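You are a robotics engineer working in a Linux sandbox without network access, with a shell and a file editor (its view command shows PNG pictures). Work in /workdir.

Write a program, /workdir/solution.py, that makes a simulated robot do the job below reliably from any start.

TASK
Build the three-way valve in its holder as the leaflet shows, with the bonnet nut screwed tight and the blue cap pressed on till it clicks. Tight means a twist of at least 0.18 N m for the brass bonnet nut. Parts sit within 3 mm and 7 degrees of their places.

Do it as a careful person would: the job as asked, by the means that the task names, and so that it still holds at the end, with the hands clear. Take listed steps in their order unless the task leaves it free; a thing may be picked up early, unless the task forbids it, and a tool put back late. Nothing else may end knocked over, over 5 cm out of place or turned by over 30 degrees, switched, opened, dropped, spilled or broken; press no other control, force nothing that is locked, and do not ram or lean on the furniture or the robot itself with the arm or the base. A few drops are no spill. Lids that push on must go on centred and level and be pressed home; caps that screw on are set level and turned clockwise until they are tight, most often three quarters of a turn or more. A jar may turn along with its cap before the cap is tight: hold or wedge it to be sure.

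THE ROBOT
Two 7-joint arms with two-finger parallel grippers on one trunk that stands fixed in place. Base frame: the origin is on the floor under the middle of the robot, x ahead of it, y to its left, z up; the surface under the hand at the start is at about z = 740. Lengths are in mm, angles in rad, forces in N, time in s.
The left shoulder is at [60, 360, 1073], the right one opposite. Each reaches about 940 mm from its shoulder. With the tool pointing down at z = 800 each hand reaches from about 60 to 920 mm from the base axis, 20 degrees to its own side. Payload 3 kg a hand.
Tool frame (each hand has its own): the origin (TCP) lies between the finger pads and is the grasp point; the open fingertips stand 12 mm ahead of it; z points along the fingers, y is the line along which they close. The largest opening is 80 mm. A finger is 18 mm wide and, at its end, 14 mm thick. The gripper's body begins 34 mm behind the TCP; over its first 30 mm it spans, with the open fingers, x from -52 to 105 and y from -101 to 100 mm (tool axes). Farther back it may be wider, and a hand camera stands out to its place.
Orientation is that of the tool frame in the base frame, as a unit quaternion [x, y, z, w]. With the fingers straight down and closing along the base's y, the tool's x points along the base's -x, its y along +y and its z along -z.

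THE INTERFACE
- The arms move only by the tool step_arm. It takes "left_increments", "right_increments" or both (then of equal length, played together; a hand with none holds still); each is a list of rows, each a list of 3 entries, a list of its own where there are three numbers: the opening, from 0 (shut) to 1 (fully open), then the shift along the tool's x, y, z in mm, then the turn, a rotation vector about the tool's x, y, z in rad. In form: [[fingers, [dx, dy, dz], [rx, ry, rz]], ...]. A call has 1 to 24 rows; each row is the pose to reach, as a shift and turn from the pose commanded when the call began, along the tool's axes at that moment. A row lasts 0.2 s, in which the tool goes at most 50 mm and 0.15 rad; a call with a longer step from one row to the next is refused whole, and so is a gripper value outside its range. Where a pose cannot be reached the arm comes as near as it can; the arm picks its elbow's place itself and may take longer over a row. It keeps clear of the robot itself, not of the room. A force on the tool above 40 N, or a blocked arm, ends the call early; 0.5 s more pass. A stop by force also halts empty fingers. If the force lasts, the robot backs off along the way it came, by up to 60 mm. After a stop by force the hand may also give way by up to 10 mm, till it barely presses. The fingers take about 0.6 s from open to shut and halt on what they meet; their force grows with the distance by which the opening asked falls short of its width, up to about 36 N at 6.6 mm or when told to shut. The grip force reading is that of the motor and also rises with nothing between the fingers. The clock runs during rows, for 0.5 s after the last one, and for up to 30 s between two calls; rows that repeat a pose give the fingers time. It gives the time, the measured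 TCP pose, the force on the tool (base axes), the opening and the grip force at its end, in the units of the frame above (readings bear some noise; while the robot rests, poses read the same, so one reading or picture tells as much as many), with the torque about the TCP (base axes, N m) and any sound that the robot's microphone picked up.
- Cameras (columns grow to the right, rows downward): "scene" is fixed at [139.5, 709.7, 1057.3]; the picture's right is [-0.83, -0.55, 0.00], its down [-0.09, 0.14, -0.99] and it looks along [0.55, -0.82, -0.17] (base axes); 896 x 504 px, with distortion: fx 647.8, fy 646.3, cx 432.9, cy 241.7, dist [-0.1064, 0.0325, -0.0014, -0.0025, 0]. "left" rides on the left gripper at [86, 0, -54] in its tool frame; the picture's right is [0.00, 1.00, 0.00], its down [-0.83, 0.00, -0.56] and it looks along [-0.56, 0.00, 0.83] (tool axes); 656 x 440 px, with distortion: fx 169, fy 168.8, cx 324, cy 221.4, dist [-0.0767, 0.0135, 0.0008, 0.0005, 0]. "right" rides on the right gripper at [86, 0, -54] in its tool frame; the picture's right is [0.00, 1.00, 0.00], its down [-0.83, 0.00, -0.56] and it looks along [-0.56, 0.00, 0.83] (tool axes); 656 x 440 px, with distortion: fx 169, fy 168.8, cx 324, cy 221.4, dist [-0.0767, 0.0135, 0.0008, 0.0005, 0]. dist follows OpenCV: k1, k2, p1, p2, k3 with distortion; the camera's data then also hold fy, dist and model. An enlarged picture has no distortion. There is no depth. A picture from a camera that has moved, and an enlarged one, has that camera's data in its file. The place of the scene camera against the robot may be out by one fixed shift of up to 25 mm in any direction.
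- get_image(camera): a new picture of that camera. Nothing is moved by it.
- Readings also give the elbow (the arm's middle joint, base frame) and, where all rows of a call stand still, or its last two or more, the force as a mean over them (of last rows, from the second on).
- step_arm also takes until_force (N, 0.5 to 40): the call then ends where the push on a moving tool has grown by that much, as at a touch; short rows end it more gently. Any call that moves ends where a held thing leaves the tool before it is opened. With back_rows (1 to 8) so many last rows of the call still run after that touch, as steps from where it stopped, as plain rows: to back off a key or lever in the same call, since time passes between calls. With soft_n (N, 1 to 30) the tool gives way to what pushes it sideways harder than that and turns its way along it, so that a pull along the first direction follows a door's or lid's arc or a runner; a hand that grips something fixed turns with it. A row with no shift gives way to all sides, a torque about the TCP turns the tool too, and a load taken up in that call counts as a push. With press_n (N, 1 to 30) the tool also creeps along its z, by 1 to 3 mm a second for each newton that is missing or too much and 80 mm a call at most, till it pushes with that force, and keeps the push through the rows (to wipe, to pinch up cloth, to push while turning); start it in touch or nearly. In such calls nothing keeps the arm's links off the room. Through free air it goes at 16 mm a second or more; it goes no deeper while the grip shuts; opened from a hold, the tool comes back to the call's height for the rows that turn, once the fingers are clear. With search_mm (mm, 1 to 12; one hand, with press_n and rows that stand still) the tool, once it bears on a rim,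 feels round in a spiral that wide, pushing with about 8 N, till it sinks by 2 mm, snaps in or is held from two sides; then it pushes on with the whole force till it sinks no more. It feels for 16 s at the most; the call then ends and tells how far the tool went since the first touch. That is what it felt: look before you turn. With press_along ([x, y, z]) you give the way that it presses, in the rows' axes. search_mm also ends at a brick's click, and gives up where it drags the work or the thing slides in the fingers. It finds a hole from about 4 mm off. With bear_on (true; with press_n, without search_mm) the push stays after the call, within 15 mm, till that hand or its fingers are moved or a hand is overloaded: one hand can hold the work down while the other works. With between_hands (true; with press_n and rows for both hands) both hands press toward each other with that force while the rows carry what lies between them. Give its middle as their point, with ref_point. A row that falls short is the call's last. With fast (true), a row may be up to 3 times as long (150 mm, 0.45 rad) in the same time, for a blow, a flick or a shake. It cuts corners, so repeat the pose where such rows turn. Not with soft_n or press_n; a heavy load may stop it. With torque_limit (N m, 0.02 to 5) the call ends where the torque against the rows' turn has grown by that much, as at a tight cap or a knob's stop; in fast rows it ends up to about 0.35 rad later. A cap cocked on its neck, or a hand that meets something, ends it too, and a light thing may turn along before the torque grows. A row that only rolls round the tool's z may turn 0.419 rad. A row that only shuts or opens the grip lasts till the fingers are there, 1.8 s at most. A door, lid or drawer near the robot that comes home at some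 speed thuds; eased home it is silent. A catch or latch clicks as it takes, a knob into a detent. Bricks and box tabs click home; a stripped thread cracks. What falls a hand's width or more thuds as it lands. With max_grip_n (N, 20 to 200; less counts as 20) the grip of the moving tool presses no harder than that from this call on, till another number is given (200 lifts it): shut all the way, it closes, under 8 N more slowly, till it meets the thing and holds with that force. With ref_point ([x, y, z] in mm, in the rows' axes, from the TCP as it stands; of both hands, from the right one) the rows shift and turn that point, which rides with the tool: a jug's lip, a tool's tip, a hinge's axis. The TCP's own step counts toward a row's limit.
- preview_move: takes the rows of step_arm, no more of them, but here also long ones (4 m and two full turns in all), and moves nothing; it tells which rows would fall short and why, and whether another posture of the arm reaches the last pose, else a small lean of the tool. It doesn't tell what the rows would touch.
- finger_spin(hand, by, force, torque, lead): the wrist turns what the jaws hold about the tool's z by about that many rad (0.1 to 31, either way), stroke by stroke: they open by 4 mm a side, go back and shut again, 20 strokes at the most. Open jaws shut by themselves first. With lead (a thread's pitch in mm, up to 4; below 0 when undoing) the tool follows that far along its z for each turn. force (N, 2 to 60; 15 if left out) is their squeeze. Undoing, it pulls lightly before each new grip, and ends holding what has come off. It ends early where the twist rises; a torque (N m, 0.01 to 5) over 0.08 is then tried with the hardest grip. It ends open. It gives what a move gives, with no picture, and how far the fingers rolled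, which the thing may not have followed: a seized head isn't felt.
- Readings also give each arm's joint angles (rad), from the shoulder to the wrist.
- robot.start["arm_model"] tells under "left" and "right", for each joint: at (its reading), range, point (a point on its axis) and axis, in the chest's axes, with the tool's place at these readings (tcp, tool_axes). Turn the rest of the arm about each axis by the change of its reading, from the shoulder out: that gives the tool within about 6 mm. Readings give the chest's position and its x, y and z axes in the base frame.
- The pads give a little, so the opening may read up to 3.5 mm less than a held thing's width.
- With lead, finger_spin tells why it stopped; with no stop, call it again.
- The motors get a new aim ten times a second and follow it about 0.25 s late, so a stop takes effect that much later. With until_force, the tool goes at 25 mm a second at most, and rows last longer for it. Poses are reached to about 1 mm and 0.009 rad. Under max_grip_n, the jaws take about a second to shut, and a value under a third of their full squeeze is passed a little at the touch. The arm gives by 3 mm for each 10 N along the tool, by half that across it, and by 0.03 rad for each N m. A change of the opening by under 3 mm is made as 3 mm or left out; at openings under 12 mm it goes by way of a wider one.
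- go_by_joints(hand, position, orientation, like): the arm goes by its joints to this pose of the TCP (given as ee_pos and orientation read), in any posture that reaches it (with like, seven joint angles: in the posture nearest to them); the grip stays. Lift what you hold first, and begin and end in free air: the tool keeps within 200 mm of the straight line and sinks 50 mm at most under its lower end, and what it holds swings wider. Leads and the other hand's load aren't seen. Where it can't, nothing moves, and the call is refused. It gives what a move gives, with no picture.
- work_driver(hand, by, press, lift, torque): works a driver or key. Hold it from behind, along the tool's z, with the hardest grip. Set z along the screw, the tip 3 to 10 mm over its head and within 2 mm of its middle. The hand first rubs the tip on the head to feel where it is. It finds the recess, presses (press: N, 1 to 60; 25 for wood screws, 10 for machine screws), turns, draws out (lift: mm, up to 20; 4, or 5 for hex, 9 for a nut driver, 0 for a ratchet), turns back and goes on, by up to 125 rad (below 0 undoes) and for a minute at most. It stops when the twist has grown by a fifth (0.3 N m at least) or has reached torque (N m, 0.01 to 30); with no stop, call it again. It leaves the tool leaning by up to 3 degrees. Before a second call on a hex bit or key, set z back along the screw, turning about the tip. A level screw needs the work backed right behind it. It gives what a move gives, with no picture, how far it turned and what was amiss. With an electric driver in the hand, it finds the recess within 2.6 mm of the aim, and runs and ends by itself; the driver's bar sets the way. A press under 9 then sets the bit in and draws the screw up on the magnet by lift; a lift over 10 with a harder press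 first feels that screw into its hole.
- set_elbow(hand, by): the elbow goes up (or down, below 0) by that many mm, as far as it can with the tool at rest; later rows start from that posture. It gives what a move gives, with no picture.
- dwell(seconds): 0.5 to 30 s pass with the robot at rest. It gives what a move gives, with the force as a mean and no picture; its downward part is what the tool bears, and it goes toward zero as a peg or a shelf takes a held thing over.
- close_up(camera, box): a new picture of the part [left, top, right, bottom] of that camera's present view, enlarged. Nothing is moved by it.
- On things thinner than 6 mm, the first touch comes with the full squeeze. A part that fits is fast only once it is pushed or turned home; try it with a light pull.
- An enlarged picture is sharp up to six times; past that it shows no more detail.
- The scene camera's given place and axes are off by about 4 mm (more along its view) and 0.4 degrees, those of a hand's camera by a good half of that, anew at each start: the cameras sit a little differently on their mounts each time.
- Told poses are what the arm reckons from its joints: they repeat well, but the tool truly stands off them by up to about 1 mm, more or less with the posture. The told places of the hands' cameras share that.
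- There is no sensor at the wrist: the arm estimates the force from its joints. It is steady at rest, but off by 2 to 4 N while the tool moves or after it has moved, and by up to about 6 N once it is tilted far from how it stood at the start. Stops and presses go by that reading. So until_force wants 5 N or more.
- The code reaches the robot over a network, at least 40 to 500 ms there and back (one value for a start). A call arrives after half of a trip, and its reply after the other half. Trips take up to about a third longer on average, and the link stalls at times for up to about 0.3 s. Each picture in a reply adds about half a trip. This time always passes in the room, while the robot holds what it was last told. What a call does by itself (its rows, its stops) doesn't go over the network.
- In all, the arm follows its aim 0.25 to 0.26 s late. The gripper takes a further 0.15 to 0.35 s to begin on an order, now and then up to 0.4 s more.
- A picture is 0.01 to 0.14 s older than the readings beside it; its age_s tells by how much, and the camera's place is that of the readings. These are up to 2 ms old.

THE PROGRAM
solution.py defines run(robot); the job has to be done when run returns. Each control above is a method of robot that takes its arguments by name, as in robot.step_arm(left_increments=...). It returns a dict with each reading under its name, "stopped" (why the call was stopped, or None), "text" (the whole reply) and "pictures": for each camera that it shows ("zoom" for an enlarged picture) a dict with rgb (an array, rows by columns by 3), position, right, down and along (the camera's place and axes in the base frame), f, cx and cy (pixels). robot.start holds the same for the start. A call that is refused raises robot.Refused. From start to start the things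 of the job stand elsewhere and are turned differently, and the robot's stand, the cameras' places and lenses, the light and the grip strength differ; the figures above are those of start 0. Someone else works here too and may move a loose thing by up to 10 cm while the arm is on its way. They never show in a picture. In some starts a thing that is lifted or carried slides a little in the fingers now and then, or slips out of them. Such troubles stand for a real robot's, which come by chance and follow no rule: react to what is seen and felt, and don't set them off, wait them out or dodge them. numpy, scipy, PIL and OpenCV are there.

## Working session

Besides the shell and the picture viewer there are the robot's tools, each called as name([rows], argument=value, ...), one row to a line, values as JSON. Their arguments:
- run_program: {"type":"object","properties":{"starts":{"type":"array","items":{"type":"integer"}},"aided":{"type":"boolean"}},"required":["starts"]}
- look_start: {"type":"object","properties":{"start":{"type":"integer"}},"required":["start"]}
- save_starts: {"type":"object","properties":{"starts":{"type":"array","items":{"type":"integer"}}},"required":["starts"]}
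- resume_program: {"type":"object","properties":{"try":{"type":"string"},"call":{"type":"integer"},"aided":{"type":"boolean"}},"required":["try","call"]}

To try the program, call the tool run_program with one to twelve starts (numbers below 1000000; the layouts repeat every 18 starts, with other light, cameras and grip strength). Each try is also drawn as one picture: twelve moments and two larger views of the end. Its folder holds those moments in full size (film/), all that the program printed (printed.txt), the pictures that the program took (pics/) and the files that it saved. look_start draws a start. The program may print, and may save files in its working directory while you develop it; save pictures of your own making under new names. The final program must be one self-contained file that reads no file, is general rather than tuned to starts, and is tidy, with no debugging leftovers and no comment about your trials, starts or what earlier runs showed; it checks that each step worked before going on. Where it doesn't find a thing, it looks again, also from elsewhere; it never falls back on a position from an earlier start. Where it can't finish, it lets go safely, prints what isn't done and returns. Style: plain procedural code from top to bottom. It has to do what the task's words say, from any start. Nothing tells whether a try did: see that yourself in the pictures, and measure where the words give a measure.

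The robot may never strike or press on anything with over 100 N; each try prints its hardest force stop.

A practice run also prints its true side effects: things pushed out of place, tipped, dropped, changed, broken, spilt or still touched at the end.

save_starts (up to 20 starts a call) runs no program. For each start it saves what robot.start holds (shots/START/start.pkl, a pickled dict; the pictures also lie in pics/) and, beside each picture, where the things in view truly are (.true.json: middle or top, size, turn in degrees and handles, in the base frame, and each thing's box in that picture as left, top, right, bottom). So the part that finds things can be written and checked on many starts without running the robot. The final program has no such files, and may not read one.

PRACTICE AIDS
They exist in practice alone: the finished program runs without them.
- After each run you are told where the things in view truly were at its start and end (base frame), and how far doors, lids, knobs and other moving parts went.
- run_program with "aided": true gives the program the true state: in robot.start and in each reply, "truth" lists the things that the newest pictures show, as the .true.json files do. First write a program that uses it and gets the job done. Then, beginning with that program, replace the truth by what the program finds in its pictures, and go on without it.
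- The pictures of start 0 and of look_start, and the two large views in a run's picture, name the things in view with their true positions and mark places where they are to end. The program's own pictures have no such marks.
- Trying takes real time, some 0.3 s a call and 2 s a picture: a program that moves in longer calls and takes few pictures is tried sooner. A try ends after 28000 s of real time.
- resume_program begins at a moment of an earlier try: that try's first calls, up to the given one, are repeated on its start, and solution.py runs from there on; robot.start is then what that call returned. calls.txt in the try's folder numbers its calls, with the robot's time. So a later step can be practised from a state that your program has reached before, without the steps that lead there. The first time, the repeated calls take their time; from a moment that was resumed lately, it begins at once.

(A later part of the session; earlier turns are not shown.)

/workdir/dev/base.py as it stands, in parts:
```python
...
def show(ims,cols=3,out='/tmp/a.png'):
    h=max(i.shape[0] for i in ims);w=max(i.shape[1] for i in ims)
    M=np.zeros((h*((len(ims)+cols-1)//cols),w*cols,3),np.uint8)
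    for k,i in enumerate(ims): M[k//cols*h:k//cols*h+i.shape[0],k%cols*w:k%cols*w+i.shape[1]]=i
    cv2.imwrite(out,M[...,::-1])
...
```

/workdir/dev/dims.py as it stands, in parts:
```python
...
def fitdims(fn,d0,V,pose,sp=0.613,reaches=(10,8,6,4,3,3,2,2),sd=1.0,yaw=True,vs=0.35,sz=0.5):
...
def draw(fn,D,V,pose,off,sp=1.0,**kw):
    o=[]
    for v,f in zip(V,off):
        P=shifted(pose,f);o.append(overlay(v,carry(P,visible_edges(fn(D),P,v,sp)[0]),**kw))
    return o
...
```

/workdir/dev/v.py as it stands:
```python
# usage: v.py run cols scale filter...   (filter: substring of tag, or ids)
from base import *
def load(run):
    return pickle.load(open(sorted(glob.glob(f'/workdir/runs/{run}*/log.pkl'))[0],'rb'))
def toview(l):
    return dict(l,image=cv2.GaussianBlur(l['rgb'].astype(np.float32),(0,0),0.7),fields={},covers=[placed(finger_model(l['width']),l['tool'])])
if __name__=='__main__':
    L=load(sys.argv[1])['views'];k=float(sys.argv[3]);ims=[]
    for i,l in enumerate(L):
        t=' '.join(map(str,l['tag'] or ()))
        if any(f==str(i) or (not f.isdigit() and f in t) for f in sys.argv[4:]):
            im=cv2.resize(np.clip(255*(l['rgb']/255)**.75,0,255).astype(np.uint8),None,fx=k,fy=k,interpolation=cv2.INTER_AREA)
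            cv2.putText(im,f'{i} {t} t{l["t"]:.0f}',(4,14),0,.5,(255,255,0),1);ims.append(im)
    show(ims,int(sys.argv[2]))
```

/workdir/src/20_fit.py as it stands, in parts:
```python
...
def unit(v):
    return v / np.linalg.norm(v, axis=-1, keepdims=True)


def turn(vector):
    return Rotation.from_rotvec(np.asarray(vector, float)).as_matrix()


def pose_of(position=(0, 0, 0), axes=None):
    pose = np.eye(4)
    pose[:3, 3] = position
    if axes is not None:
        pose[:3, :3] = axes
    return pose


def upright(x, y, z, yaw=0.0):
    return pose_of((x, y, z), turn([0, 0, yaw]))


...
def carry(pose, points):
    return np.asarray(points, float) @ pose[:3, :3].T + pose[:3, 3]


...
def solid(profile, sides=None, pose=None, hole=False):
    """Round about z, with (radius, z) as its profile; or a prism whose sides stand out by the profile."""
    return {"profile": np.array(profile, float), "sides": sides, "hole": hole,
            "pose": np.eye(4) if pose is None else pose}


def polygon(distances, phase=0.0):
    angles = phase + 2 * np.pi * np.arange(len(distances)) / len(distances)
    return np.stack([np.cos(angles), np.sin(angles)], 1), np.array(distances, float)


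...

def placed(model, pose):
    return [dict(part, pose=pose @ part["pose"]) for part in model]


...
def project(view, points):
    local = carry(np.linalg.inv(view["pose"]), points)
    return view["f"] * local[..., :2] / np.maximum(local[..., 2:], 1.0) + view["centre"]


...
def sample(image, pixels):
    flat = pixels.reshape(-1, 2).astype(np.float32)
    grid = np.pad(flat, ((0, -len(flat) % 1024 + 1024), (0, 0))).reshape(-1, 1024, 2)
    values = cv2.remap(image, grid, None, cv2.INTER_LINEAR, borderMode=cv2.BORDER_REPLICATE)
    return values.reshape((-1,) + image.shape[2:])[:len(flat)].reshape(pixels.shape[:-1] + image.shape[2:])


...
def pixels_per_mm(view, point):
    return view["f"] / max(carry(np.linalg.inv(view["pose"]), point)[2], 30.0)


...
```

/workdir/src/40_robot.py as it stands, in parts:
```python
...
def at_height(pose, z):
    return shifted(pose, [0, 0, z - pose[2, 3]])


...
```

run_program(starts=[14,0,9])

```text
start 14: the program ran to its end; ended at 664 s after 309 calls; force stops 0; side effects: none; picture: runs/019_start14/film.png
truly, at the start (base frame, mm): green-marked valve body middle [512.0, -55.0, 765.0], turned -46.0 degrees; steel valve stem middle [518.0, 38.0, 778.0], turned 96.0 degrees; white packing ring middle [752.0, -39.0, 744.0], turned 36.0 degrees; black steel gland middle [596.0, 102.0, 746.0], turned -114.0 degrees; yellow dust ring middle [860.0, -35.0, 744.0], turned -99.0 degrees; red wing handle middle [681.0, -182.0, 748.0], turned 15.0 degrees; brass bonnet nut middle [741.0, -120.0, 751.0], turned 152.0 degrees; blue stem cap middle [855.0, -130.0, 746.0], turned -176.0 degrees; plug stand middle [700.0, 250.0, 747.0], turned -90.0 degrees
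truly, at the end (base frame, mm): green-marked valve body middle [638.0, -31.0, 795.0], turned -90.0 degrees; steel valve stem middle [650.0, -31.0, 824.0], turned -90.0 degrees; white packing ring middle [650.0, -31.0, 814.0], turned 31.0 degrees; black steel gland middle [650.0, -31.0, 824.0], turned -114.0 degrees; yellow dust ring middle [650.0, -31.0, 838.0], turned -15.0 degrees; red wing handle middle [650.0, -31.0, 850.0], turned 92.0 degrees; brass bonnet nut middle [650.0, -31.0, 823.0], turned 154.0 degrees; blue stem cap middle [650.0, -31.0, 861.0], turned -106.0 degrees; plug stand middle [700.0, 250.0, 747.0], turned -90.0 degrees
2] yaw -90.0 lean 0.0 0.65
  on valve handle [-0.1 -0.1  2.5] yaw 1.0 lean 0.7 [0.46, 0.43, 0.21, 0.14]
t602 cap right FETCH tilt 34 yaw 20 table [ 855.  -129.5  740.3] yaw 0.0 lean 0.0 0.88
  held cap [ 5.8  0.  15.6] same [ 5.7  0.  15.6] 0.43 slid [ 4.8  0.1 16.6] [ 0.1  1.8 -0. ] 0.49
  t618 r {'until_force': 5} [773.7, -156.4, 757.0] F [2.2, 1.8, -1.7] w 16.5 ['stopped in row 10 (right hand): touch']
t626 cap right direct tilt 0 yaw 20 table [ 776.7 -154.1  740. ] yaw -0.0 lean 0.0 0.93
  held cap [ 0.5  0.  13. ] same [ 0.2 -0.  13. ] 0.71 slid [-0.5 -0.  13.5] [-0.  -0.6  0. ] 0.81
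  valve [650.1 -28.5 738.9] yaw -90.0 lean 0.0 0.68
  built stem [ 1.1  0.2 46.4] yaw -1.6 lean 0.4 0.49
  t648 r {'until_force': 9} [650.6, -29.7, 867.7] F [0.5, 0.8, -1.6] w 16.7 ['heard: snap', 'stopped in row 10 (right hand): touch']
  lowered cap short -1.0 off [0.5 1.1]
  valve [650.2 -28.7 739.4] yaw -90.1 lean 0.0 0.59
  on valve cap [0.1 0.2 0.8] yaw -0.0 lean 0.2 [0.94]
The valve is built.
============================================================================================================================================================================================================================================================================================================================================================================================================================================================================================================================================================================================================================================================================================================================================================================================================================================================================================================================================================================================================================================================================================================================================================================================================================================================================================================================================================================================================================================================================================================================================================

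start 0: the program ran to its end; ended at 111 s after 64 calls; force stops 0; side effects: none; picture: runs/019_start0/film.png
truly, at the start (base frame, mm): green-marked valve body middle [534.0, 86.0, 765.0], turned 141.0 degrees; steel valve stem middle [804.0, 126.0, 778.0], turned -88.0 degrees; white packing ring middle [766.0, 170.0, 744.0], turned 7.0 degrees; black steel gland middle [775.0, -259.0, 746.0], turned -145.0 degrees; yellow dust ring middle [680.0, 48.0, 744.0], turned -59.0 degrees; red wing handle middle [896.0, -324.0, 748.0], turned 165.0 degrees; brass bonnet nut middle [778.0, -149.0, 751.0], turned 55.0 degrees; blue stem cap middle [641.0, -229.0, 746.0], turned 50.0 degrees; plug stand middle [700.0, 200.0, 747.0], turned -90.0 degrees
truly, at the end (base frame, mm): green-marked valve body middle [534.0, 86.0, 765.0], turned 141.0 degrees; steel valve stem middle [804.0, 126.0, 778.0], turned -88.0 degrees; white packing ring middle [766.0, 170.0, 744.0], turned 7.0 degrees; black steel gland middle [743.0, -282.0, 746.0], turned -145.0 degrees; yellow dust ring middle [680.0, 48.0, 744.0], turned -59.0 degrees; red wing handle middle [896.0, -324.0, 748.0], turned 165.0 degrees; brass bonnet nut middle [730.0, -44.0, 751.0], turned -7.0 degrees; blue stem cap middle [641.0, -229.0, 746.0], turned 50.0 degrees; plug stand middle [700.0, 200.0, 747.0], turned -90.0 degrees
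calib left [-1.7 -1.   0.9] 0.9
calib right [ 0.   0.6 -1.2] 0.96
t68 gland right FETCH tilt 0 yaw 10 table [ 775.8 -258.6  740.6] yaw 0.0 lean 0.0 0.75
  held gland [-0.5  0.  16.7] same [-0.7 -0.1 16.7] 0.77 slid [-1.3 -0.1 17.1] [ 0.   0.1 -0. ] 0.76
  t85 r {'until_force': 5} [743.2, -281.9, 757.0] F [-0.8, -0.7, 0.9] w 24.9 ['stopped in row 10 (right hand): touch']
t94 nut right FETCH tilt 0 yaw 26 table [ 778.  -148.2  741.3] yaw 55.3 lean 0.0 0.56
  t104 r  [777.6, -149.1, 880.0] F [0.4, -0.8, 0.2] w 8.9 ['stopped in row 7 (right hand): the held thing left the tool']
Mishap: the right arm was stopped on its way (stopped in row 7 (right hand): the held thing left the tool; the commanded pose is now the measured one)
  held nut [ 0.   0.  20.7] same [ 0.2  0.3 20.7] 0.17 slid [10.3 -0.2 16.6] [-0.   3.6  0.5] 0.27
Not done: the nut has left the hand. Still to go in: body, stem, packing, gland, nut, dust, handle, cap.
========================================================================================================================================================================================================================================================================================================================================================================================================================================================================================================================================================================================================================================================================================================================================================================================================================================================================================================================================================================================================================================================================================================================================================================================================================================================================================================================================================================================================================================================================================================================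====================================

start 9: the program ran to its end; ended at 878 s after 480 calls; force stops 0; side effects: none; picture: runs/019_start9/film.png
truly, at the start (base frame, mm): green-marked valve body middle [467.0, -130.0, 765.0], turned -27.0 degrees; steel valve stem middle [840.0, 94.0, 778.0], turned 49.0 degrees; white packing ring middle [783.0, -36.0, 744.0], turned 90.0 degrees; black steel gland middle [819.0, -111.0, 746.0], turned 8.0 degrees; yellow dust ring middle [581.0, -214.0, 744.0], turned 59.0 degrees; red wing handle middle [678.0, -235.0, 748.0], turned -125.0 degrees; brass bonnet nut middle [739.0, 75.0, 751.0], turned 42.0 degrees; blue stem cap middle [835.0, -237.0, 746.0], turned -44.0 degrees; plug stand middle [700.0, 200.0, 747.0], turned -90.0 degrees
truly, at the end (base frame, mm): green-marked valve body middle [638.0, -80.0, 795.0], turned -90.0 degrees; steel valve stem middle [651.0, -80.0, 825.0], turned -90.0 degrees; white packing ring middle [651.0, -80.0, 814.0], turned 51.0 degrees; black steel gland middle [774.0, -171.0, 746.0], turned 9.0 degrees; yellow dust ring middle [581.0, -214.0, 744.0], turned 59.0 degrees; red wing handle middle [682.0, -248.0, 748.0], turned -125.0 degrees; brass bonnet nut middle [739.0, 75.0, 751.0], turned 42.0 degrees; blue stem cap middle [758.0, -282.0, 746.0], turned -44.0 degrees; plug stand middle [700.0, 200.0, 747.0], turned -90.0 degrees
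[682.2 222.3 740. ] 0.17
survey packing [720.7 183.9 740. ] yaw 0.0 lean 0.0 0.21
survey cap [ 755.3 -282.8  740. ] yaw 0.0 lean 0.0 0.63
survey stand [698.1 199.4 740. ] yaw -0.1 lean 0.0 0.84
survey nut [736.6  73.8 740. ] yaw 41.3 lean 0.0 0.65
survey handle [ 682.4 -248.4  740. ] yaw 55.4 lean 0.0 0.72
survey gland [ 771.3 -171.1  739.9] yaw 0.0 lean 0.0 0.58
survey dust [ 581.3 -214.3  740.2] yaw 0.0 lean 0.0 0.6
    packing [992. 122.] 0.18 [992. 122. 740.] 0.0
    packing [726. 180.] 0.13 [717.4 180.5 740. ] 0.15
    packing [726. 216.] 0.12 [717.7 217.1 740. ] 0.16
    packing [690. 172.] 0.09 [682.1 177.1 740. ] 0.25
    packing [ 634. -152.] 0.08 [ 639.  -144.4  740. ] 0.28
    packing [ 702. -136.] 0.07 [ 694.5 -138.8  740. ] 0.28
survey packing [ 694.5 -138.8  740. ] yaw -0.0 lean 0.0 0.28
survey cap [ 758.5 -283.   740. ] yaw 0.0 lean 0.0 0.9
Mishap: the packing isn't found
Not done: the packing could not be put in. Still to go in: packing, gland, nut, dust, handle, cap.
=========================================================================================================================================================================================================================================================================================================================================================================================================================================================================================================================================================================================================================================================================================================================================================================================================================================================================================================================================================================================================================================================================================================================================================================================================================================================================================================================================================================================================================================================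===================================================================================================
```

```bash
cd /workdir; grep -v '^===' runs/019_start14/printed.txt | cut -c1-190 | grep -vE "^survey|^  valve" | head -90; echo; grep -v '^===' runs/019_start9/printed.txt | cut -c1-190 | grep -vE "^survey|^    " | head -48
```

```text
calib left [-0.6  0.6 -0.4] 0.95
calib right [-0.3  0.7  1.7] 0.96
  J5 right [0.291, 1.114, 0.215, 1.196, -1.166, 0.312, -1.963] [804.7, 18.9, 811.6]
  J5 right [0.18, 1.246, 0.288, 1.026, -1.075, 0.307, -2.192] [855.6, -36.3, 800.3]
t66 dust right FETCH tilt 40 yaw -170 table [860.  -33.6 739.9] yaw 0.0 lean 0.0 0.78
  J5 right [0.18, 1.248, 0.298, 1.025, -1.066, 0.321, -2.206] [855.4, -35.2, 800.5]
  J5 right [0.204, 1.374, 0.279, 0.902, -1.061, 0.302, -2.215] [855.0, -34.9, 755.0]
  J5 right [0.204, 1.374, 0.279, 0.904, -1.061, 0.302, -2.215] [855.1, -34.8, 755.4]
  held dust [-6.9  0.  15.3] same [-6.6  0.  15.2] 0.66 slid [-5.5  0.  14.1] [-0. -4.  0.] 0.62
  J5 right [0.183, 0.934, 0.0, 1.51, -1.34, 0.387, -1.328] [804.4, -217.4, 781.2]
  t79 r  [804.4, -217.4, 781.2] F [1.4, 1.3, 0.3] w 0.0 ['stopped in row 12 (right hand): the held thing left the tool']
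Mishap: the right arm was stopped on its way (stopped in row 12 (right hand): the held thing left the tool; the commanded pose is now the measured one)
  J5 right [0.112, 0.665, 0.108, 1.653, -1.147, 0.483, -1.583] [804.4, -217.2, 914.4]
  t84 r  [819.1, -148.5, 914.2] F [1.4, -0.7, -0.2] w 79.7 ['right hand out of reach, approached as far as the arm can: row 12 (row 12: the arm is stre']
Mishap: the right arm was stopped on its way (out of reach)
  body [(-47, 0.66, 0.86), (43, 0.48, 0.59), (134, 0.54, 0.57), (-137, 0.5, 0.59)]
t97 body left direct tilt 0 yaw -76 table [520.8 -46.4 740.5] yaw -46.6 lean 0.0 0.66
  held body [ 0.1  0.  43.1] same [ 0.  -0.2 43.1] 0.66 slid [ 0.1 -0.1 42.7] [-0.1 -0.3 -0. ] 0.69
  t127 l {'until_force': 9} [649.7, -31.0, 813.6] F [1.1, -0.7, -1.1] w 27.9 ['stopped in row 14 (left hand): touch']
  lowered body short 1.1 off [ 0.  -0.9]
  on valve body [0.4 0.1 0.9] yaw -0.5 lean 0.2 [0.72]
t146 stem right direct tilt 0 yaw 3 table [517.9  39.  740.4] yaw 94.3 lean 0.0 0.65
  bores {1: [0.0], 2: [0.2]}
  bores {1: [0.0], 2: [0.2], 0: [0.19], 3: [0.21]}
t167 stem right direct tilt 0 yaw 4 table [517.7  38.9 740.5] yaw 95.9 lean 0.0 0.72
  held stem [-0.6  0.  68.4] same [-0.6 -0.1 68.4] 0.75 slid [ 0.  -0.1 67.2] [-0.1 -0.7 -0.2] 0.74
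  built body [ 0.5 -0.1 30. ] yaw -0.4 lean 0.2 0.7
  t194 r {'until_force': 9} [650.1, -30.1, 855.1] F [0.8, 0.7, 0.2] w 6.2 ['stopped in row 23 (right hand): touch']
  lowered stem short 0.8 off [-0.2  0.4]
  on valve stem [0.5 0.6 2.5] yaw -0.7 lean 0.4 [0.76]
t208 packing right direct tilt 0 yaw 30 table [751.5 -38.6 740.7] yaw -0.0 lean 0.0 0.86
  held packing [-0.3  0.  13.3] same [ 0.2 -0.  13.3] 0.85 slid [-0.3 -0.  13.6] [ 0.  -0.7  0. ] 0.91
  built stem [ 1.1  0.1 46.4] yaw -0.5 lean 0.6 0.67
  lowered packing short 0.0 off [0. 0.]
  on valve packing [ 0.6 -0.7  1.8] yaw -0.0 lean 0.1 [0.86]
t248 gland left direct tilt 0 yaw -30 table [596.7 102.7 740.3] yaw 0.0 lean 0.0 0.69
  held gland [ 0.2  0.  16.8] same [-0.3 -0.  16.8] 0.68 slid [-0.6  0.  17.1] [-0.3  0.1  0. ] 0.77
  built stem [ 1.1  0.  46.4] yaw -0.6 lean 0.6 0.7
  t273 l {'until_force': 9} [649.7, -31.9, 835.4] F [0.5, 0.2, 2.9] w 24.8 ['stopped in row 5 (left hand): touch']
  lowered gland short 1.3 off [ 0.5 -0.7]
  on valve gland [0.1 0.  1.2] yaw 0.0 lean 0.2 [0.79]
t292 nut right direct tilt 0 yaw 2 table [ 742.3 -125.3  740. ] yaw 39.8 lean 0.0 0.15
t323 nut right FETCH tilt 25 yaw 61 table [799.  -70.4 740.7] yaw 31.2 lean 0.0 0.87
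  held nut [ 5.8  0.  20.8] same [ 5.5 -0.1 20.7] 0.73 slid [ 6.1 -0.  20.4] [-0.1 -0.   0.1] 0.85
  t339 r {'until_force': 5} [777.6, -109.8, 762.0] F [0.8, 0.7, -1.4] w 33.6 ['stopped in row 9 (right hand): touch']
t348 nut right direct tilt 0 yaw 36 table [ 777.1 -105.3  740.6] yaw 65.8 lean 0.0 0.88
  held nut [-0.   0.  20.6] same [-0.1 -0.1 20.6] 0.76 slid [ 0.1 -0.1 20.5] [-0.1  0.6  0. ] 0.83
  built stem [ 1.1 -0.1 46.4] yaw -0.6 lean 0.6 0.77
  t372 r {'until_force': 9} [650.2, -30.9, 838.0] F [1.1, 0.5, -1.4] w 33.6 ['stopped in row 5 (right hand): touch']
  lowered nut short 0.6 off [0.4 0.1]
  spin [650.0, -31.8, 835.5] ['fingers rolled: 12.008', 'strokes: 6']
  spin [650.0, -30.5, 834.7] ['fingers rolled: 6.894', 'strokes: 5', 'stopped: the twist at the wrist rose to the torque asked for']
  spin [650.0, -30.7, 835.3] ['fingers rolled: 0.017', 'strokes: 2', 'stopped: the twist at the wrist rose to the torque asked for']
  on valve nut [-0.   0.6  0.9] yaw 2.7 lean 0.1 [0.86]
t500 dust right direct tilt 0 yaw -0 table [ 741.4 -239.9  740.1] yaw -0.0 lean 0.0 0.81
  held dust [ 0.7  0.  13.8] same [-0.1 -0.  13.8] 0.83 slid [ 0.  -0.  13.6] [-0.  -0.4 -0. ] 0.91
  built stem [ 1.1 -0.  46.4] yaw -0.9 lean 0.6 0.69
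  t524 r {'until_force': 9} [650.9, -30.4, 847.7] F [0.6, 0.0, -0.3] w 22.5 ['stopped in row 20 (right hand): touch']
  lowered dust short 0.1 off [1.  0.3]
  on valve dust [-0.3  0.5  0.6] yaw 0.0 lean 0.4 [0.88]
t538 handle right direct tilt 0 yaw 48 table [ 681.3 -180.7  740.2] yaw -164.8 lean 0.0 0.4
  held handle [ 0.2  0.  13.4] same [-0.7  0.1 13.4] 0.4 slid [ 1.8 -0.  10.8] [-0.1 -1.3 -1.4] 0.52
  built stem [ 1.2  0.1 46.4] yaw -1.2 lean 0.4 0.69
  t562 r {'until_force': 9} [649.3, -29.1, 865.0] F [2.2, 0.1, -0.9] w 20.6 ['stopped in row 10 (right hand): touch']
  lowered handle short 12.8 off [ 1.  -0.4]
  t580 r {'press_n': 9, 'search_mm': 3} [649.2, -28.9, 855.3] F [-0.1, 0.3, 6.6] w 20.4 ['the right tool went since the first touch: [-0.6, 0.3, -0.4]']
  searched handle short 3.1 off [ 0.9 -0.2]
  on valve handle [-0.1 -0.1  2.5] yaw 1.0 lean 0.7 [0.46, 0.43, 0.21, 0.14]
t602 cap right FETCH tilt 34 yaw 20 table [ 855.  -129.5  740.3] yaw 0.0 lean 0.0 0.88
  held cap [ 5.8  0.  15.6] same [ 5.7  0.  15.6] 0.43 slid [ 4.8  0.1 16.6] [ 0.1  1.8 -0. ] 0.49
  t618 r {'until_force': 5} [773.7, -156.4, 757.0] F [2.2, 1.8, -1.7] w 16.5 ['stopped in row 10 (right hand): touch']
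t626 cap right direct tilt 0 yaw 20 table [ 776.7 -154.1  740. ] yaw -0.0 lean 0.0 0.93
  held cap [ 0.5  0.  13. ] same [ 0.2 -0.  13. ] 0.71 slid [-0.5 -0.  13.5] [-0.  -0.6  0. ] 0.81
  built stem [ 1.1  0.2 46.4] yaw -1.6 lean 0.4 0.49
  t648 r {'until_force': 9} [650.6, -29.7, 867.7] F [0.5, 0.8, -1.6] w 16.7 ['heard: snap', 'stopped in row 10 (right hand): touch']
  lowered cap short -1.0 off [0.5 1.1]
  on valve cap [0.1 0.2 0.8] yaw -0.0 lean 0.2 [0.94]
The valve is built.

calib left [-0.1  2.  -1.9] 0.94
calib right [-1.7 -0.9 -0.6] 0.97
t76 stem left FETCH tilt 30 yaw -41 table [839.4  93.3 740.6] yaw 48.8 lean 0.0 0.7
  held stem [31.3  0.  60.7] same [30.8 -0.1 60.7] 0.71 slid [31.  -0.1 60.7] [ 0.   2.5 -0.2] 0.8
  t95 l {'until_force': 5} [790.3, 152.4, 808.9] F [0.3, -1.0, 0.8] w 6.1 ['stopped in row 9 (left hand): touch']
t113 packing right FETCH tilt 20 yaw 60 table [784.9 -37.3 740. ] yaw -0.0 lean 0.0 0.86
  held packing [ 3.   0.  15.6] same [ 2.7  0.  15.6] 0.85 slid [ 3.6  0.  15. ] [ 0. -0. -0.] 0.84
  t134 r {'until_force': 5} [629.0, 85.0, 755.6] F [0.8, 1.4, -0.9] w 18.0 ['stopped in row 11 (right hand): touch']
t146 gland right FETCH tilt 20 yaw 30 table [ 820.6 -112.3  739.9] yaw 0.0 lean 0.0 0.87
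  held gland [ 3.2  0.  16.5] same [ 2.8 -0.1 16.6] 0.65 slid [ 1.5 -0.1 17.5] [-0.   0.1  0. ] 0.79
  t166 r {'until_force': 5} [771.9, -172.8, 756.6] F [1.5, 1.3, 0.9] w 24.5 ['stopped in row 10 (right hand): touch']
t176 handle right FETCH tilt 0 yaw 32 table [ 678.9 -235.3  740.2] yaw -125.3 lean 0.0 0.37
  held handle [-0.1  0.  13. ] same [-0.3 -0.1 13. ] 0.24 slid [ 2.3 -0.   9.7] [-0.1 -0.1  1.2] 0.49
  t197 r {'until_force': 5} [681.8, -248.2, 753.2] F [1.3, 1.3, 0.2] w 20.5 ['stopped in row 8 (right hand): touch']
t209 cap right FETCH tilt 14 yaw 10 table [ 836.2 -237.8  740.4] yaw 0.0 lean 0.0 0.79
  held cap [ 1.9  0.  14.7] same [ 2.1 -0.  14.7] 0.56 slid [ 0.5 -0.1 15.7] [-0.  -0.3 -0. ] 0.7
  t229 r {'until_force': 5} [756.4, -282.1, 755.2] F [2.1, 1.7, -0.2] w 16.9 ['stopped in row 12 (right hand): touch']
  body [(-29, 0.56, 0.95), (61, 0.44, 0.64), (151, 0.46, 0.65), (-119, 0.46, 0.61)]
t246 body left direct tilt 0 yaw -61 table [ 472.2 -119.1  740.7] yaw -29.2 lean 0.0 0.56
  held body [ 0.6  0.  43.4] same [ 0.8  0.  43.4] 0.64 slid [ 0.9  0.1 43.2] [-0.1 -0.  -1.9] 0.69
  valve [649.5 -79.9 739.7] yaw -90.2 lean 0.0 0.85
  t281 l {'until_force': 9} [649.1, -81.1, 813.9] F [-1.7, 0.3, -1.4] w 27.7 ['stopped in row 14 (left hand): touch']
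  lowered body short 1.6 off [ 0.1 -0.9]
  valve [649.1 -80.  739.9] yaw -90.2 lean 0.0 0.71
  on valve body [-0.3  0.1  0.9] yaw -0.2 lean 0.2 [0.74]
t298 stem left direct tilt 0 yaw -41 table [792.9 149.6 740.4] yaw 48.6 lean 0.0 0.64
  bores {1: [0.0], 2: [0.2]}
  bores {1: [0.0], 2: [0.2], 0: [0.22], 3: [0.19]}
t319 stem left direct tilt 0 yaw -41 table [792.7 149.8 740.4] yaw 138.7 lean 0.0 0.63
  held stem [ 0.2  0.  68.3] same [-0.2  0.1 68.3] 0.63 slid [ 1.3  0.1 66.2] [-0.2  0.5  0.3] 0.65
  valve [649.5 -79.8 740. ] yaw -90.2 lean 0.0 0.71
  built body [-0.2 -0.1 30.1] yaw 0.1 lean 0.2 0.67
  t348 l {'until_force': 9} [649.8, -79.8, 854.6] F [-0.5, -0.2, 0.1] w 6.1 ['stopped in row 23 (left hand): touch']
  lowered stem short 0.1 off [ 0.3 -0.3]
  valve [649.3 -79.6 739.6] yaw -90.1 lean 0.0 0.73
  on valve stem [0.1 0.2 1.3] yaw -0.5 lean 0.3 [0.64]
t369 packing left direct tilt 0 yaw -25 table [630.   85.9 740.4] yaw -34.6 lean 0.0 0.64
  held packing [ 0.1  0.  14.1] same [-0.3 -0.1 14. ] 0.74 slid [ 0.3 -0.1 13.6] [-0.  -0.2 -0. ] 0.85
  valve [649.1 -80.3 739.5] yaw -90.1 lean 0.0 0.69
  built stem [ 0.1  0.4 46.4] yaw -0.3 lean 0.4 0.64
  lowered packing short 0.0 off [0. 0.]
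  valve [649.1 -80.6 739.6] yaw -90.2 lean 0.0 0.63
  on valve packing [-0.  -0.9  9.4] yaw 0.0 lean 0.3 [0.41, 0.67, 0.66, 0.44, 0.25, 0.2, 0.21, 0.17, 0.13, 0.17]
Mishap: the packing isn't in its place
t416 packing left FETCH tilt 8 yaw -40 table [ 675.3 -100.7  740. ] yaw -90.2 lean 0.3 0.35
  t424 l {'until_force': 7} [675.0, -99.5, 806.7] F [-1.3, -1.0, 0.9] w 41.8 ['stopped in row 20 (left hand): touch']
Mishap: the fingers met something on their way to the packing
t530 packing left FETCH tilt 32 yaw -50 table [680.7 219.1 740. ] yaw -0.0 lean 0.0 0.19
```

```bash
cd /workdir/dev; cat > k2.py <<'E'
from v import *
ims=[]
for run in ('019_start14','019_start9'):
    L=load(run)['views']
    for i,l in enumerate(L):
        if l['tag'] and l['tag'][0]=='handle' and l['tag'][1] in('table','held','after','gripped'):
            v=toview(l);P=L[min(i+2,len(L)-1)]['poses'].get('handle',l['poses'].get('handle'))
            c=project(v,P[:3,3]+[0,0,8]) if l['tag'][1] in('table','after') and P is not None else np.array([328,220.])
            k=pixels_per_mm(v,P[:3,3]) if l['tag'][1] in('table','after') and P is not None else 6
            z=11/k
            M=np.array([[z,0,220-z*c[0]],[0,z,220-z*c[1]]])*1.0
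            z*=.62;M=np.array([[z,0,220-z*c[0]],[0,z,220-z*c[1]]])
            im=cv2.warpAffine(np.clip(255*(l['rgb']/255)**.7,0,255).astype(np.uint8),M,(440,440),flags=cv2.INTER_CUBIC)
            cv2.putText(im,f'{run[4:]} {i} {l["tag"][1]}',(4,14),0,.5,(255,255,0),1);ims.append(im)
show(ims[:12],4)
E
python3 k2.py
```

```text
(no output)
```

View /tmp/a.png

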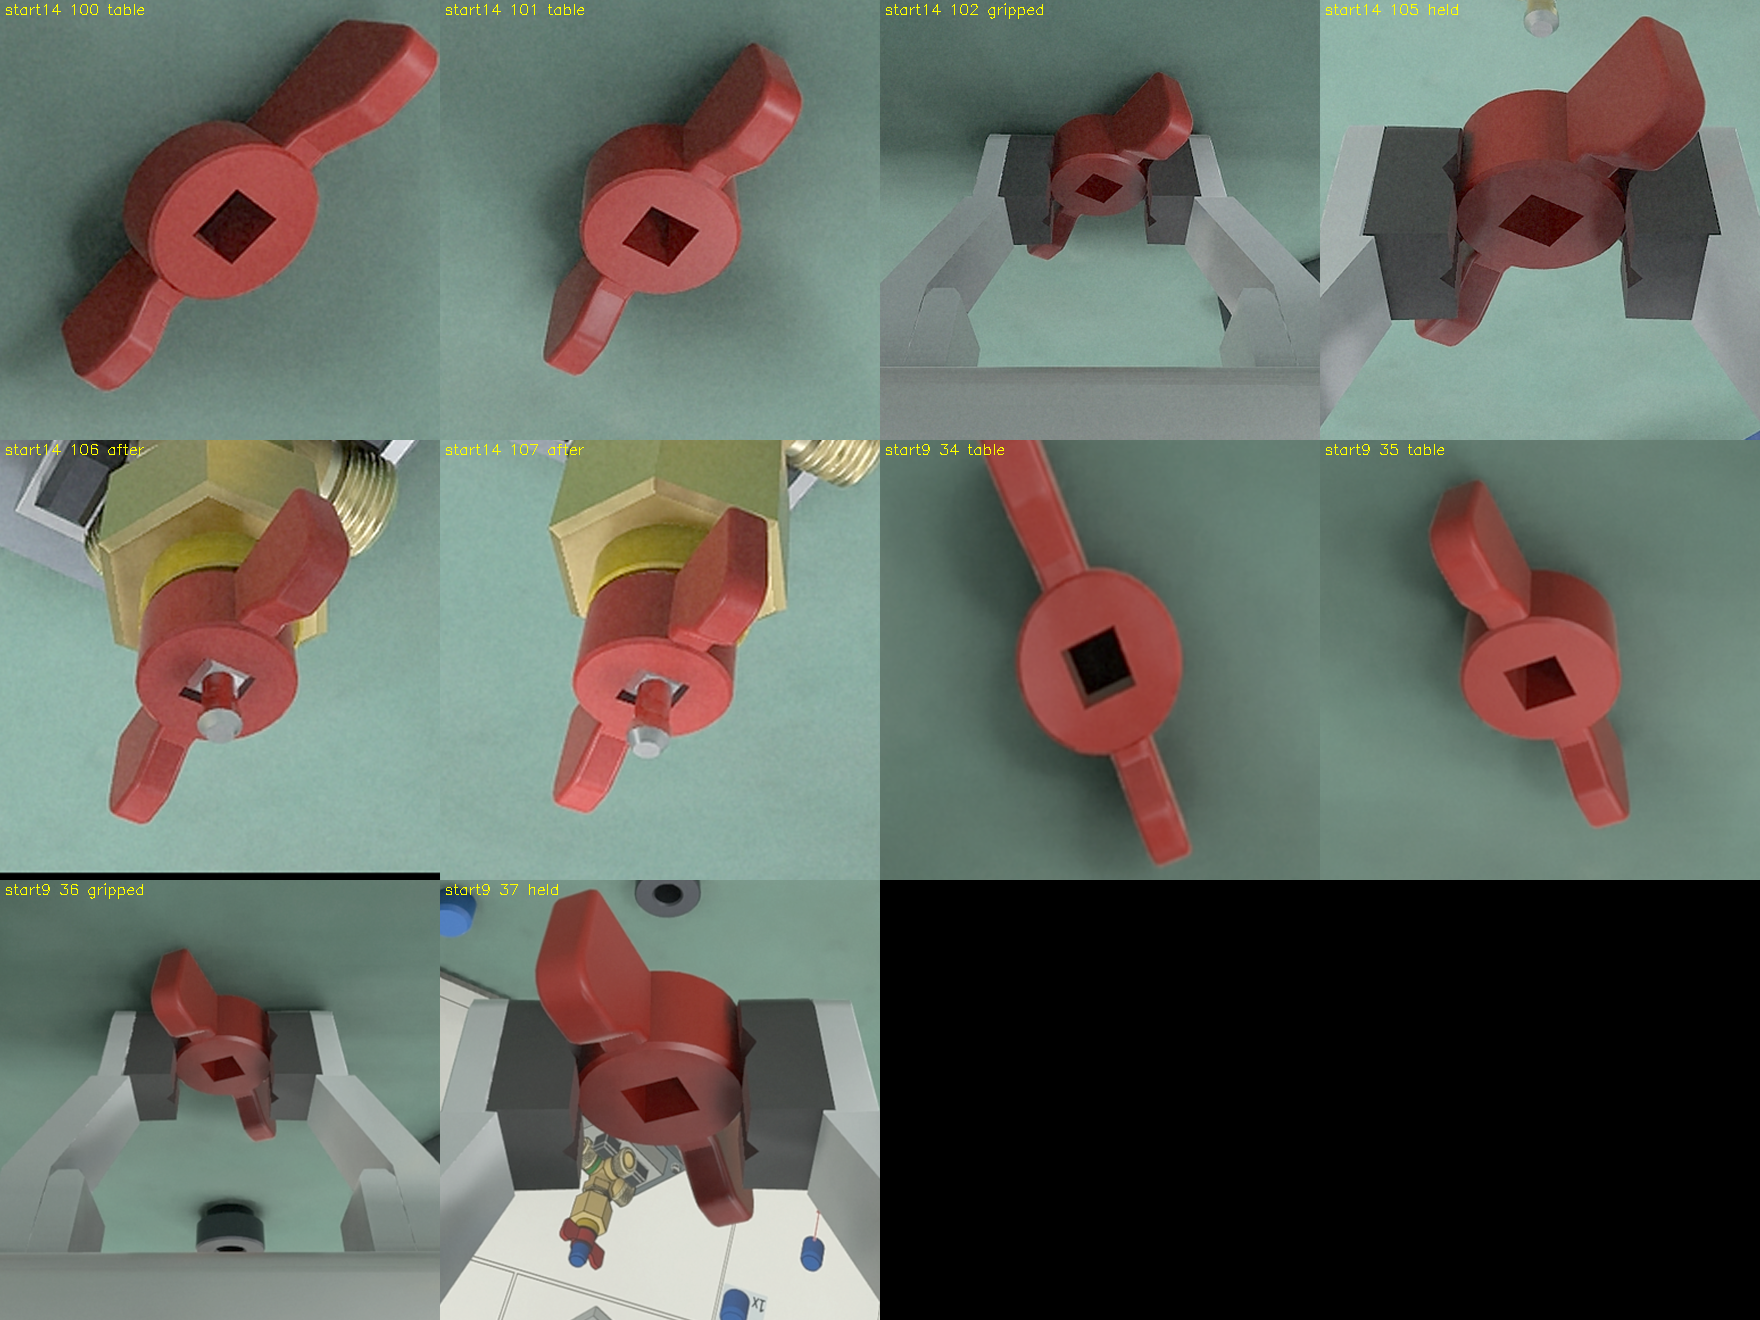

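```bash
cd /workdir/dev; cat > k3.py <<'E'
from v import *
from dims import *
def hub(d): return [solid([(d['r'],.3),(d['r'],d['h']-d['c']),(d['r']-d['c'],d['h'])]),solid([(0,0),(0,d['h'])],polygon([d['s']]*4),hole=True)]
ims=[]
for run,ids in (('019_start14',(100,101)),('019_start9',(34,35))):
    L=load(run)['views'];V=[toview(L[i]) for i in ids];P=at_height(L[ids[1]+1]['poses'].get('handle',L[ids[1]]['poses']['handle']),740.3)
    D,P,off=fitdims(hub,dict(r=10.5,h=12,c=.5,s=3.7),V,P,sz=.05,vs=.15)
    for v in V:
        eye=carry(np.linalg.inv(P),v['pose'][:3,3]);y=2.5*np.sign(eye[1]);print(eye.round())
        x=np.arange(-32,32,.07);z=np.arange(20,-3,-.07)
        G=np.stack(np.broadcast_arrays(x[None],y,z[:,None]),-1)
        im=np.clip(255*(sample(v['image'],project(v,carry(P,G)))/255)**.6,0,255).astype(np.uint8)
        for zz in range(0,20,5): im[int((20-zz)/.07),::5]=(255,255,0)
        for xx in range(-30,31,5): im[::5,int((xx+32)/.07)]=(255,255,0)
        ims.append(im)
show(ims,2)
E
python3 k3.py
```

```text
{'r': 10.99, 'h': 11.32, 'c': -0.01, 's': 3.84} 
pose [ 681.164 -180.99   740.302] 15.064790438579644 q 0.844059405940594
[ -4. -76. 125.]
[-72. -47. 115.]
{'r': 10.97, 'h': 11.43, 'c': 0.01, 's': 3.78} 
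pose [ 679.188 -235.675  740.301] 53.890428593522955 q 0.8478260869565217
[-11.   7. 122.]
[-81.  33. 113.]
```

View /tmp/a.png

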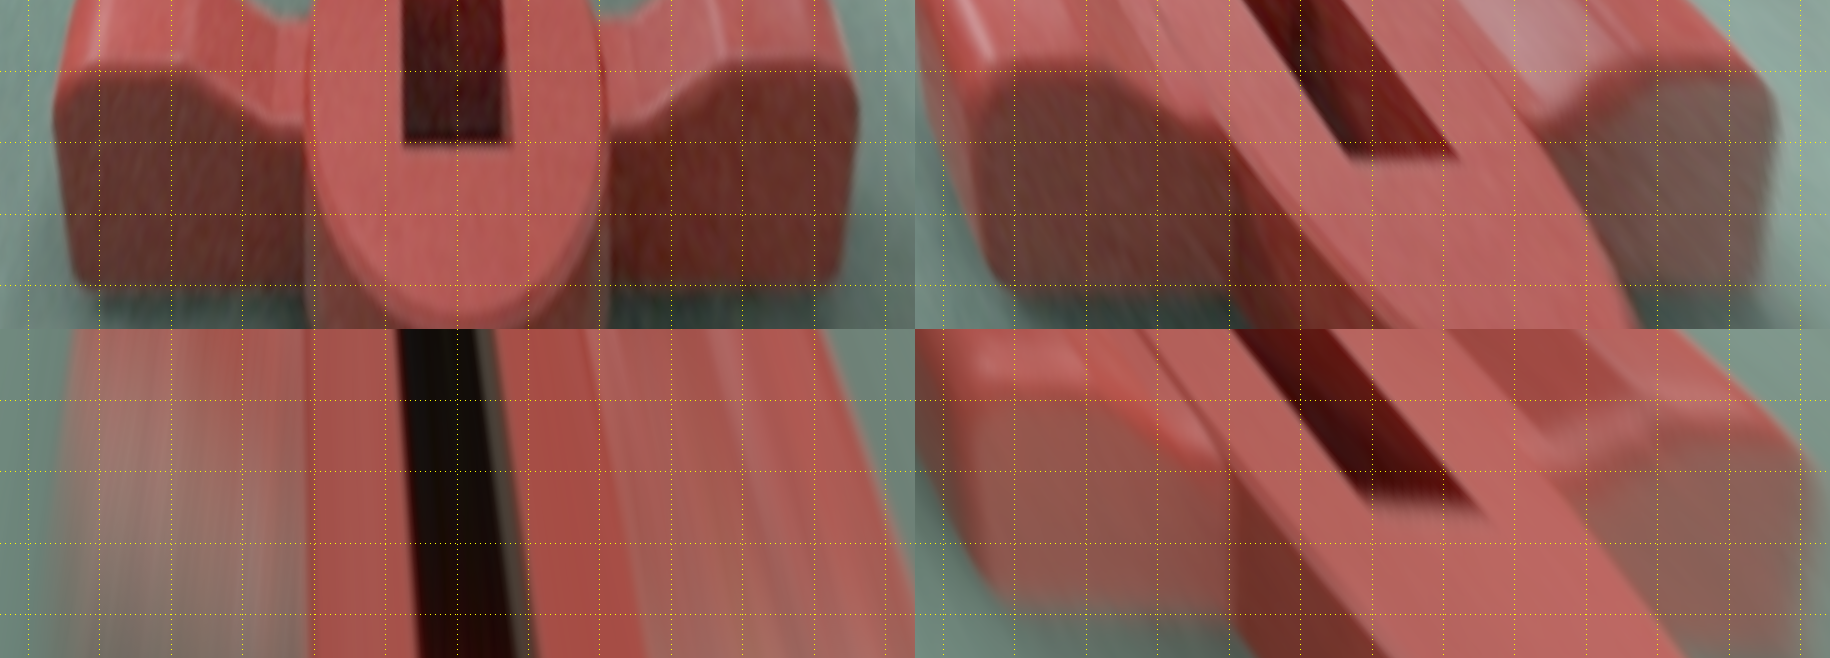

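```bash
cd /workdir; python3 - <<'E'
def sub(p,a,b,c=1):
    s=open(p).read();assert a in s,(p,a);open(p,'w').write(s.replace(a,b,c))
sub('src/20_fit.py','def placed(','''def plate(corners, thickness):
    """A flat piece across y, with these (x, z) corners counterclockwise."""
    corners = np.array(corners, float)
    normals = unit(np.roll(corners, -1, 0) - corners) @ [[0, -1], [1, 0]]
    return solid([(0, -thickness / 2), (0, thickness / 2)], (normals, (normals * corners).sum(1)),
                 pose_of(axes=turn([np.pi / 2, 0, 0])))


def placed(''')
E
cd dev; cat > k3.py <<'E'
from v import *
from dims import *
def hd(d):
    w=[plate([(9,d['z0']),(d['x0'],d['z0']),(d['x1'],d['z1']),(d['x2'],d['z2']),(d['x3'],d['z2']),(9,d['z4'])],d['t'])]
    return [solid([(d['r'],.3),(d['r'],d['h']-.6),(d['r']-.6,d['h'])]),solid([(0,0),(0,d['h'])],polygon([d['s']]*4),hole=True)]+w+placed(w,upright(0,0,0,np.pi))
ims=[]
for run,ids in (('019_start14',(100,101,102)),('019_start9',(34,35,36))):
    L=load(run)['views'];V=[toview(L[i]) for i in ids];P=at_height(L[ids[1]]['poses']['handle'],740.3)
    D,P,off=fitdims(hd,dict(r=10.65,h=12,s=3.75,z0=.4,x0=26.5,x1=28.2,z1=12.5,x2=26.3,z2=15.6,x3=19,z4=8.3,t=5),V[:2],P,sz=.05,vs=.15,sd=.5,reaches=(6,5,4,3,3,2,2))
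    ims+=[i[200:680,350:950] for i in draw(hd,D,V[:2],P,off,k=2,gain=1.4)]
show(ims,2)
E
python3 k3.py
```

```text
{'r': 11.0, 'h': 11.97, 's': 3.83, 'z0': 0.1, 'x0': 26.65, 'x1': 28.34, 'z1': 12.53, 'x2': 26.23, 'z2': 15.82, 'x3': 18.95, 'z4': 8.41, 't': 5.21} 
pose [ 681.159 -181.001  740.304] 15.312606960035616 q 0.8691301000769823
{'r': 10.99, 'h': 11.99, 's': 3.8, 'z0': 0.31, 'x0': 26.4, 'x1': 28.12, 'z1': 12.55, 'x2': 26.22, 'z2': 15.64, 'x3': 19.07, 'z4': 8.31, 't': 5.66} 
pose [ 679.227 -235.68   740.302] 54.91715111155985 q 0.7837626854020296
```

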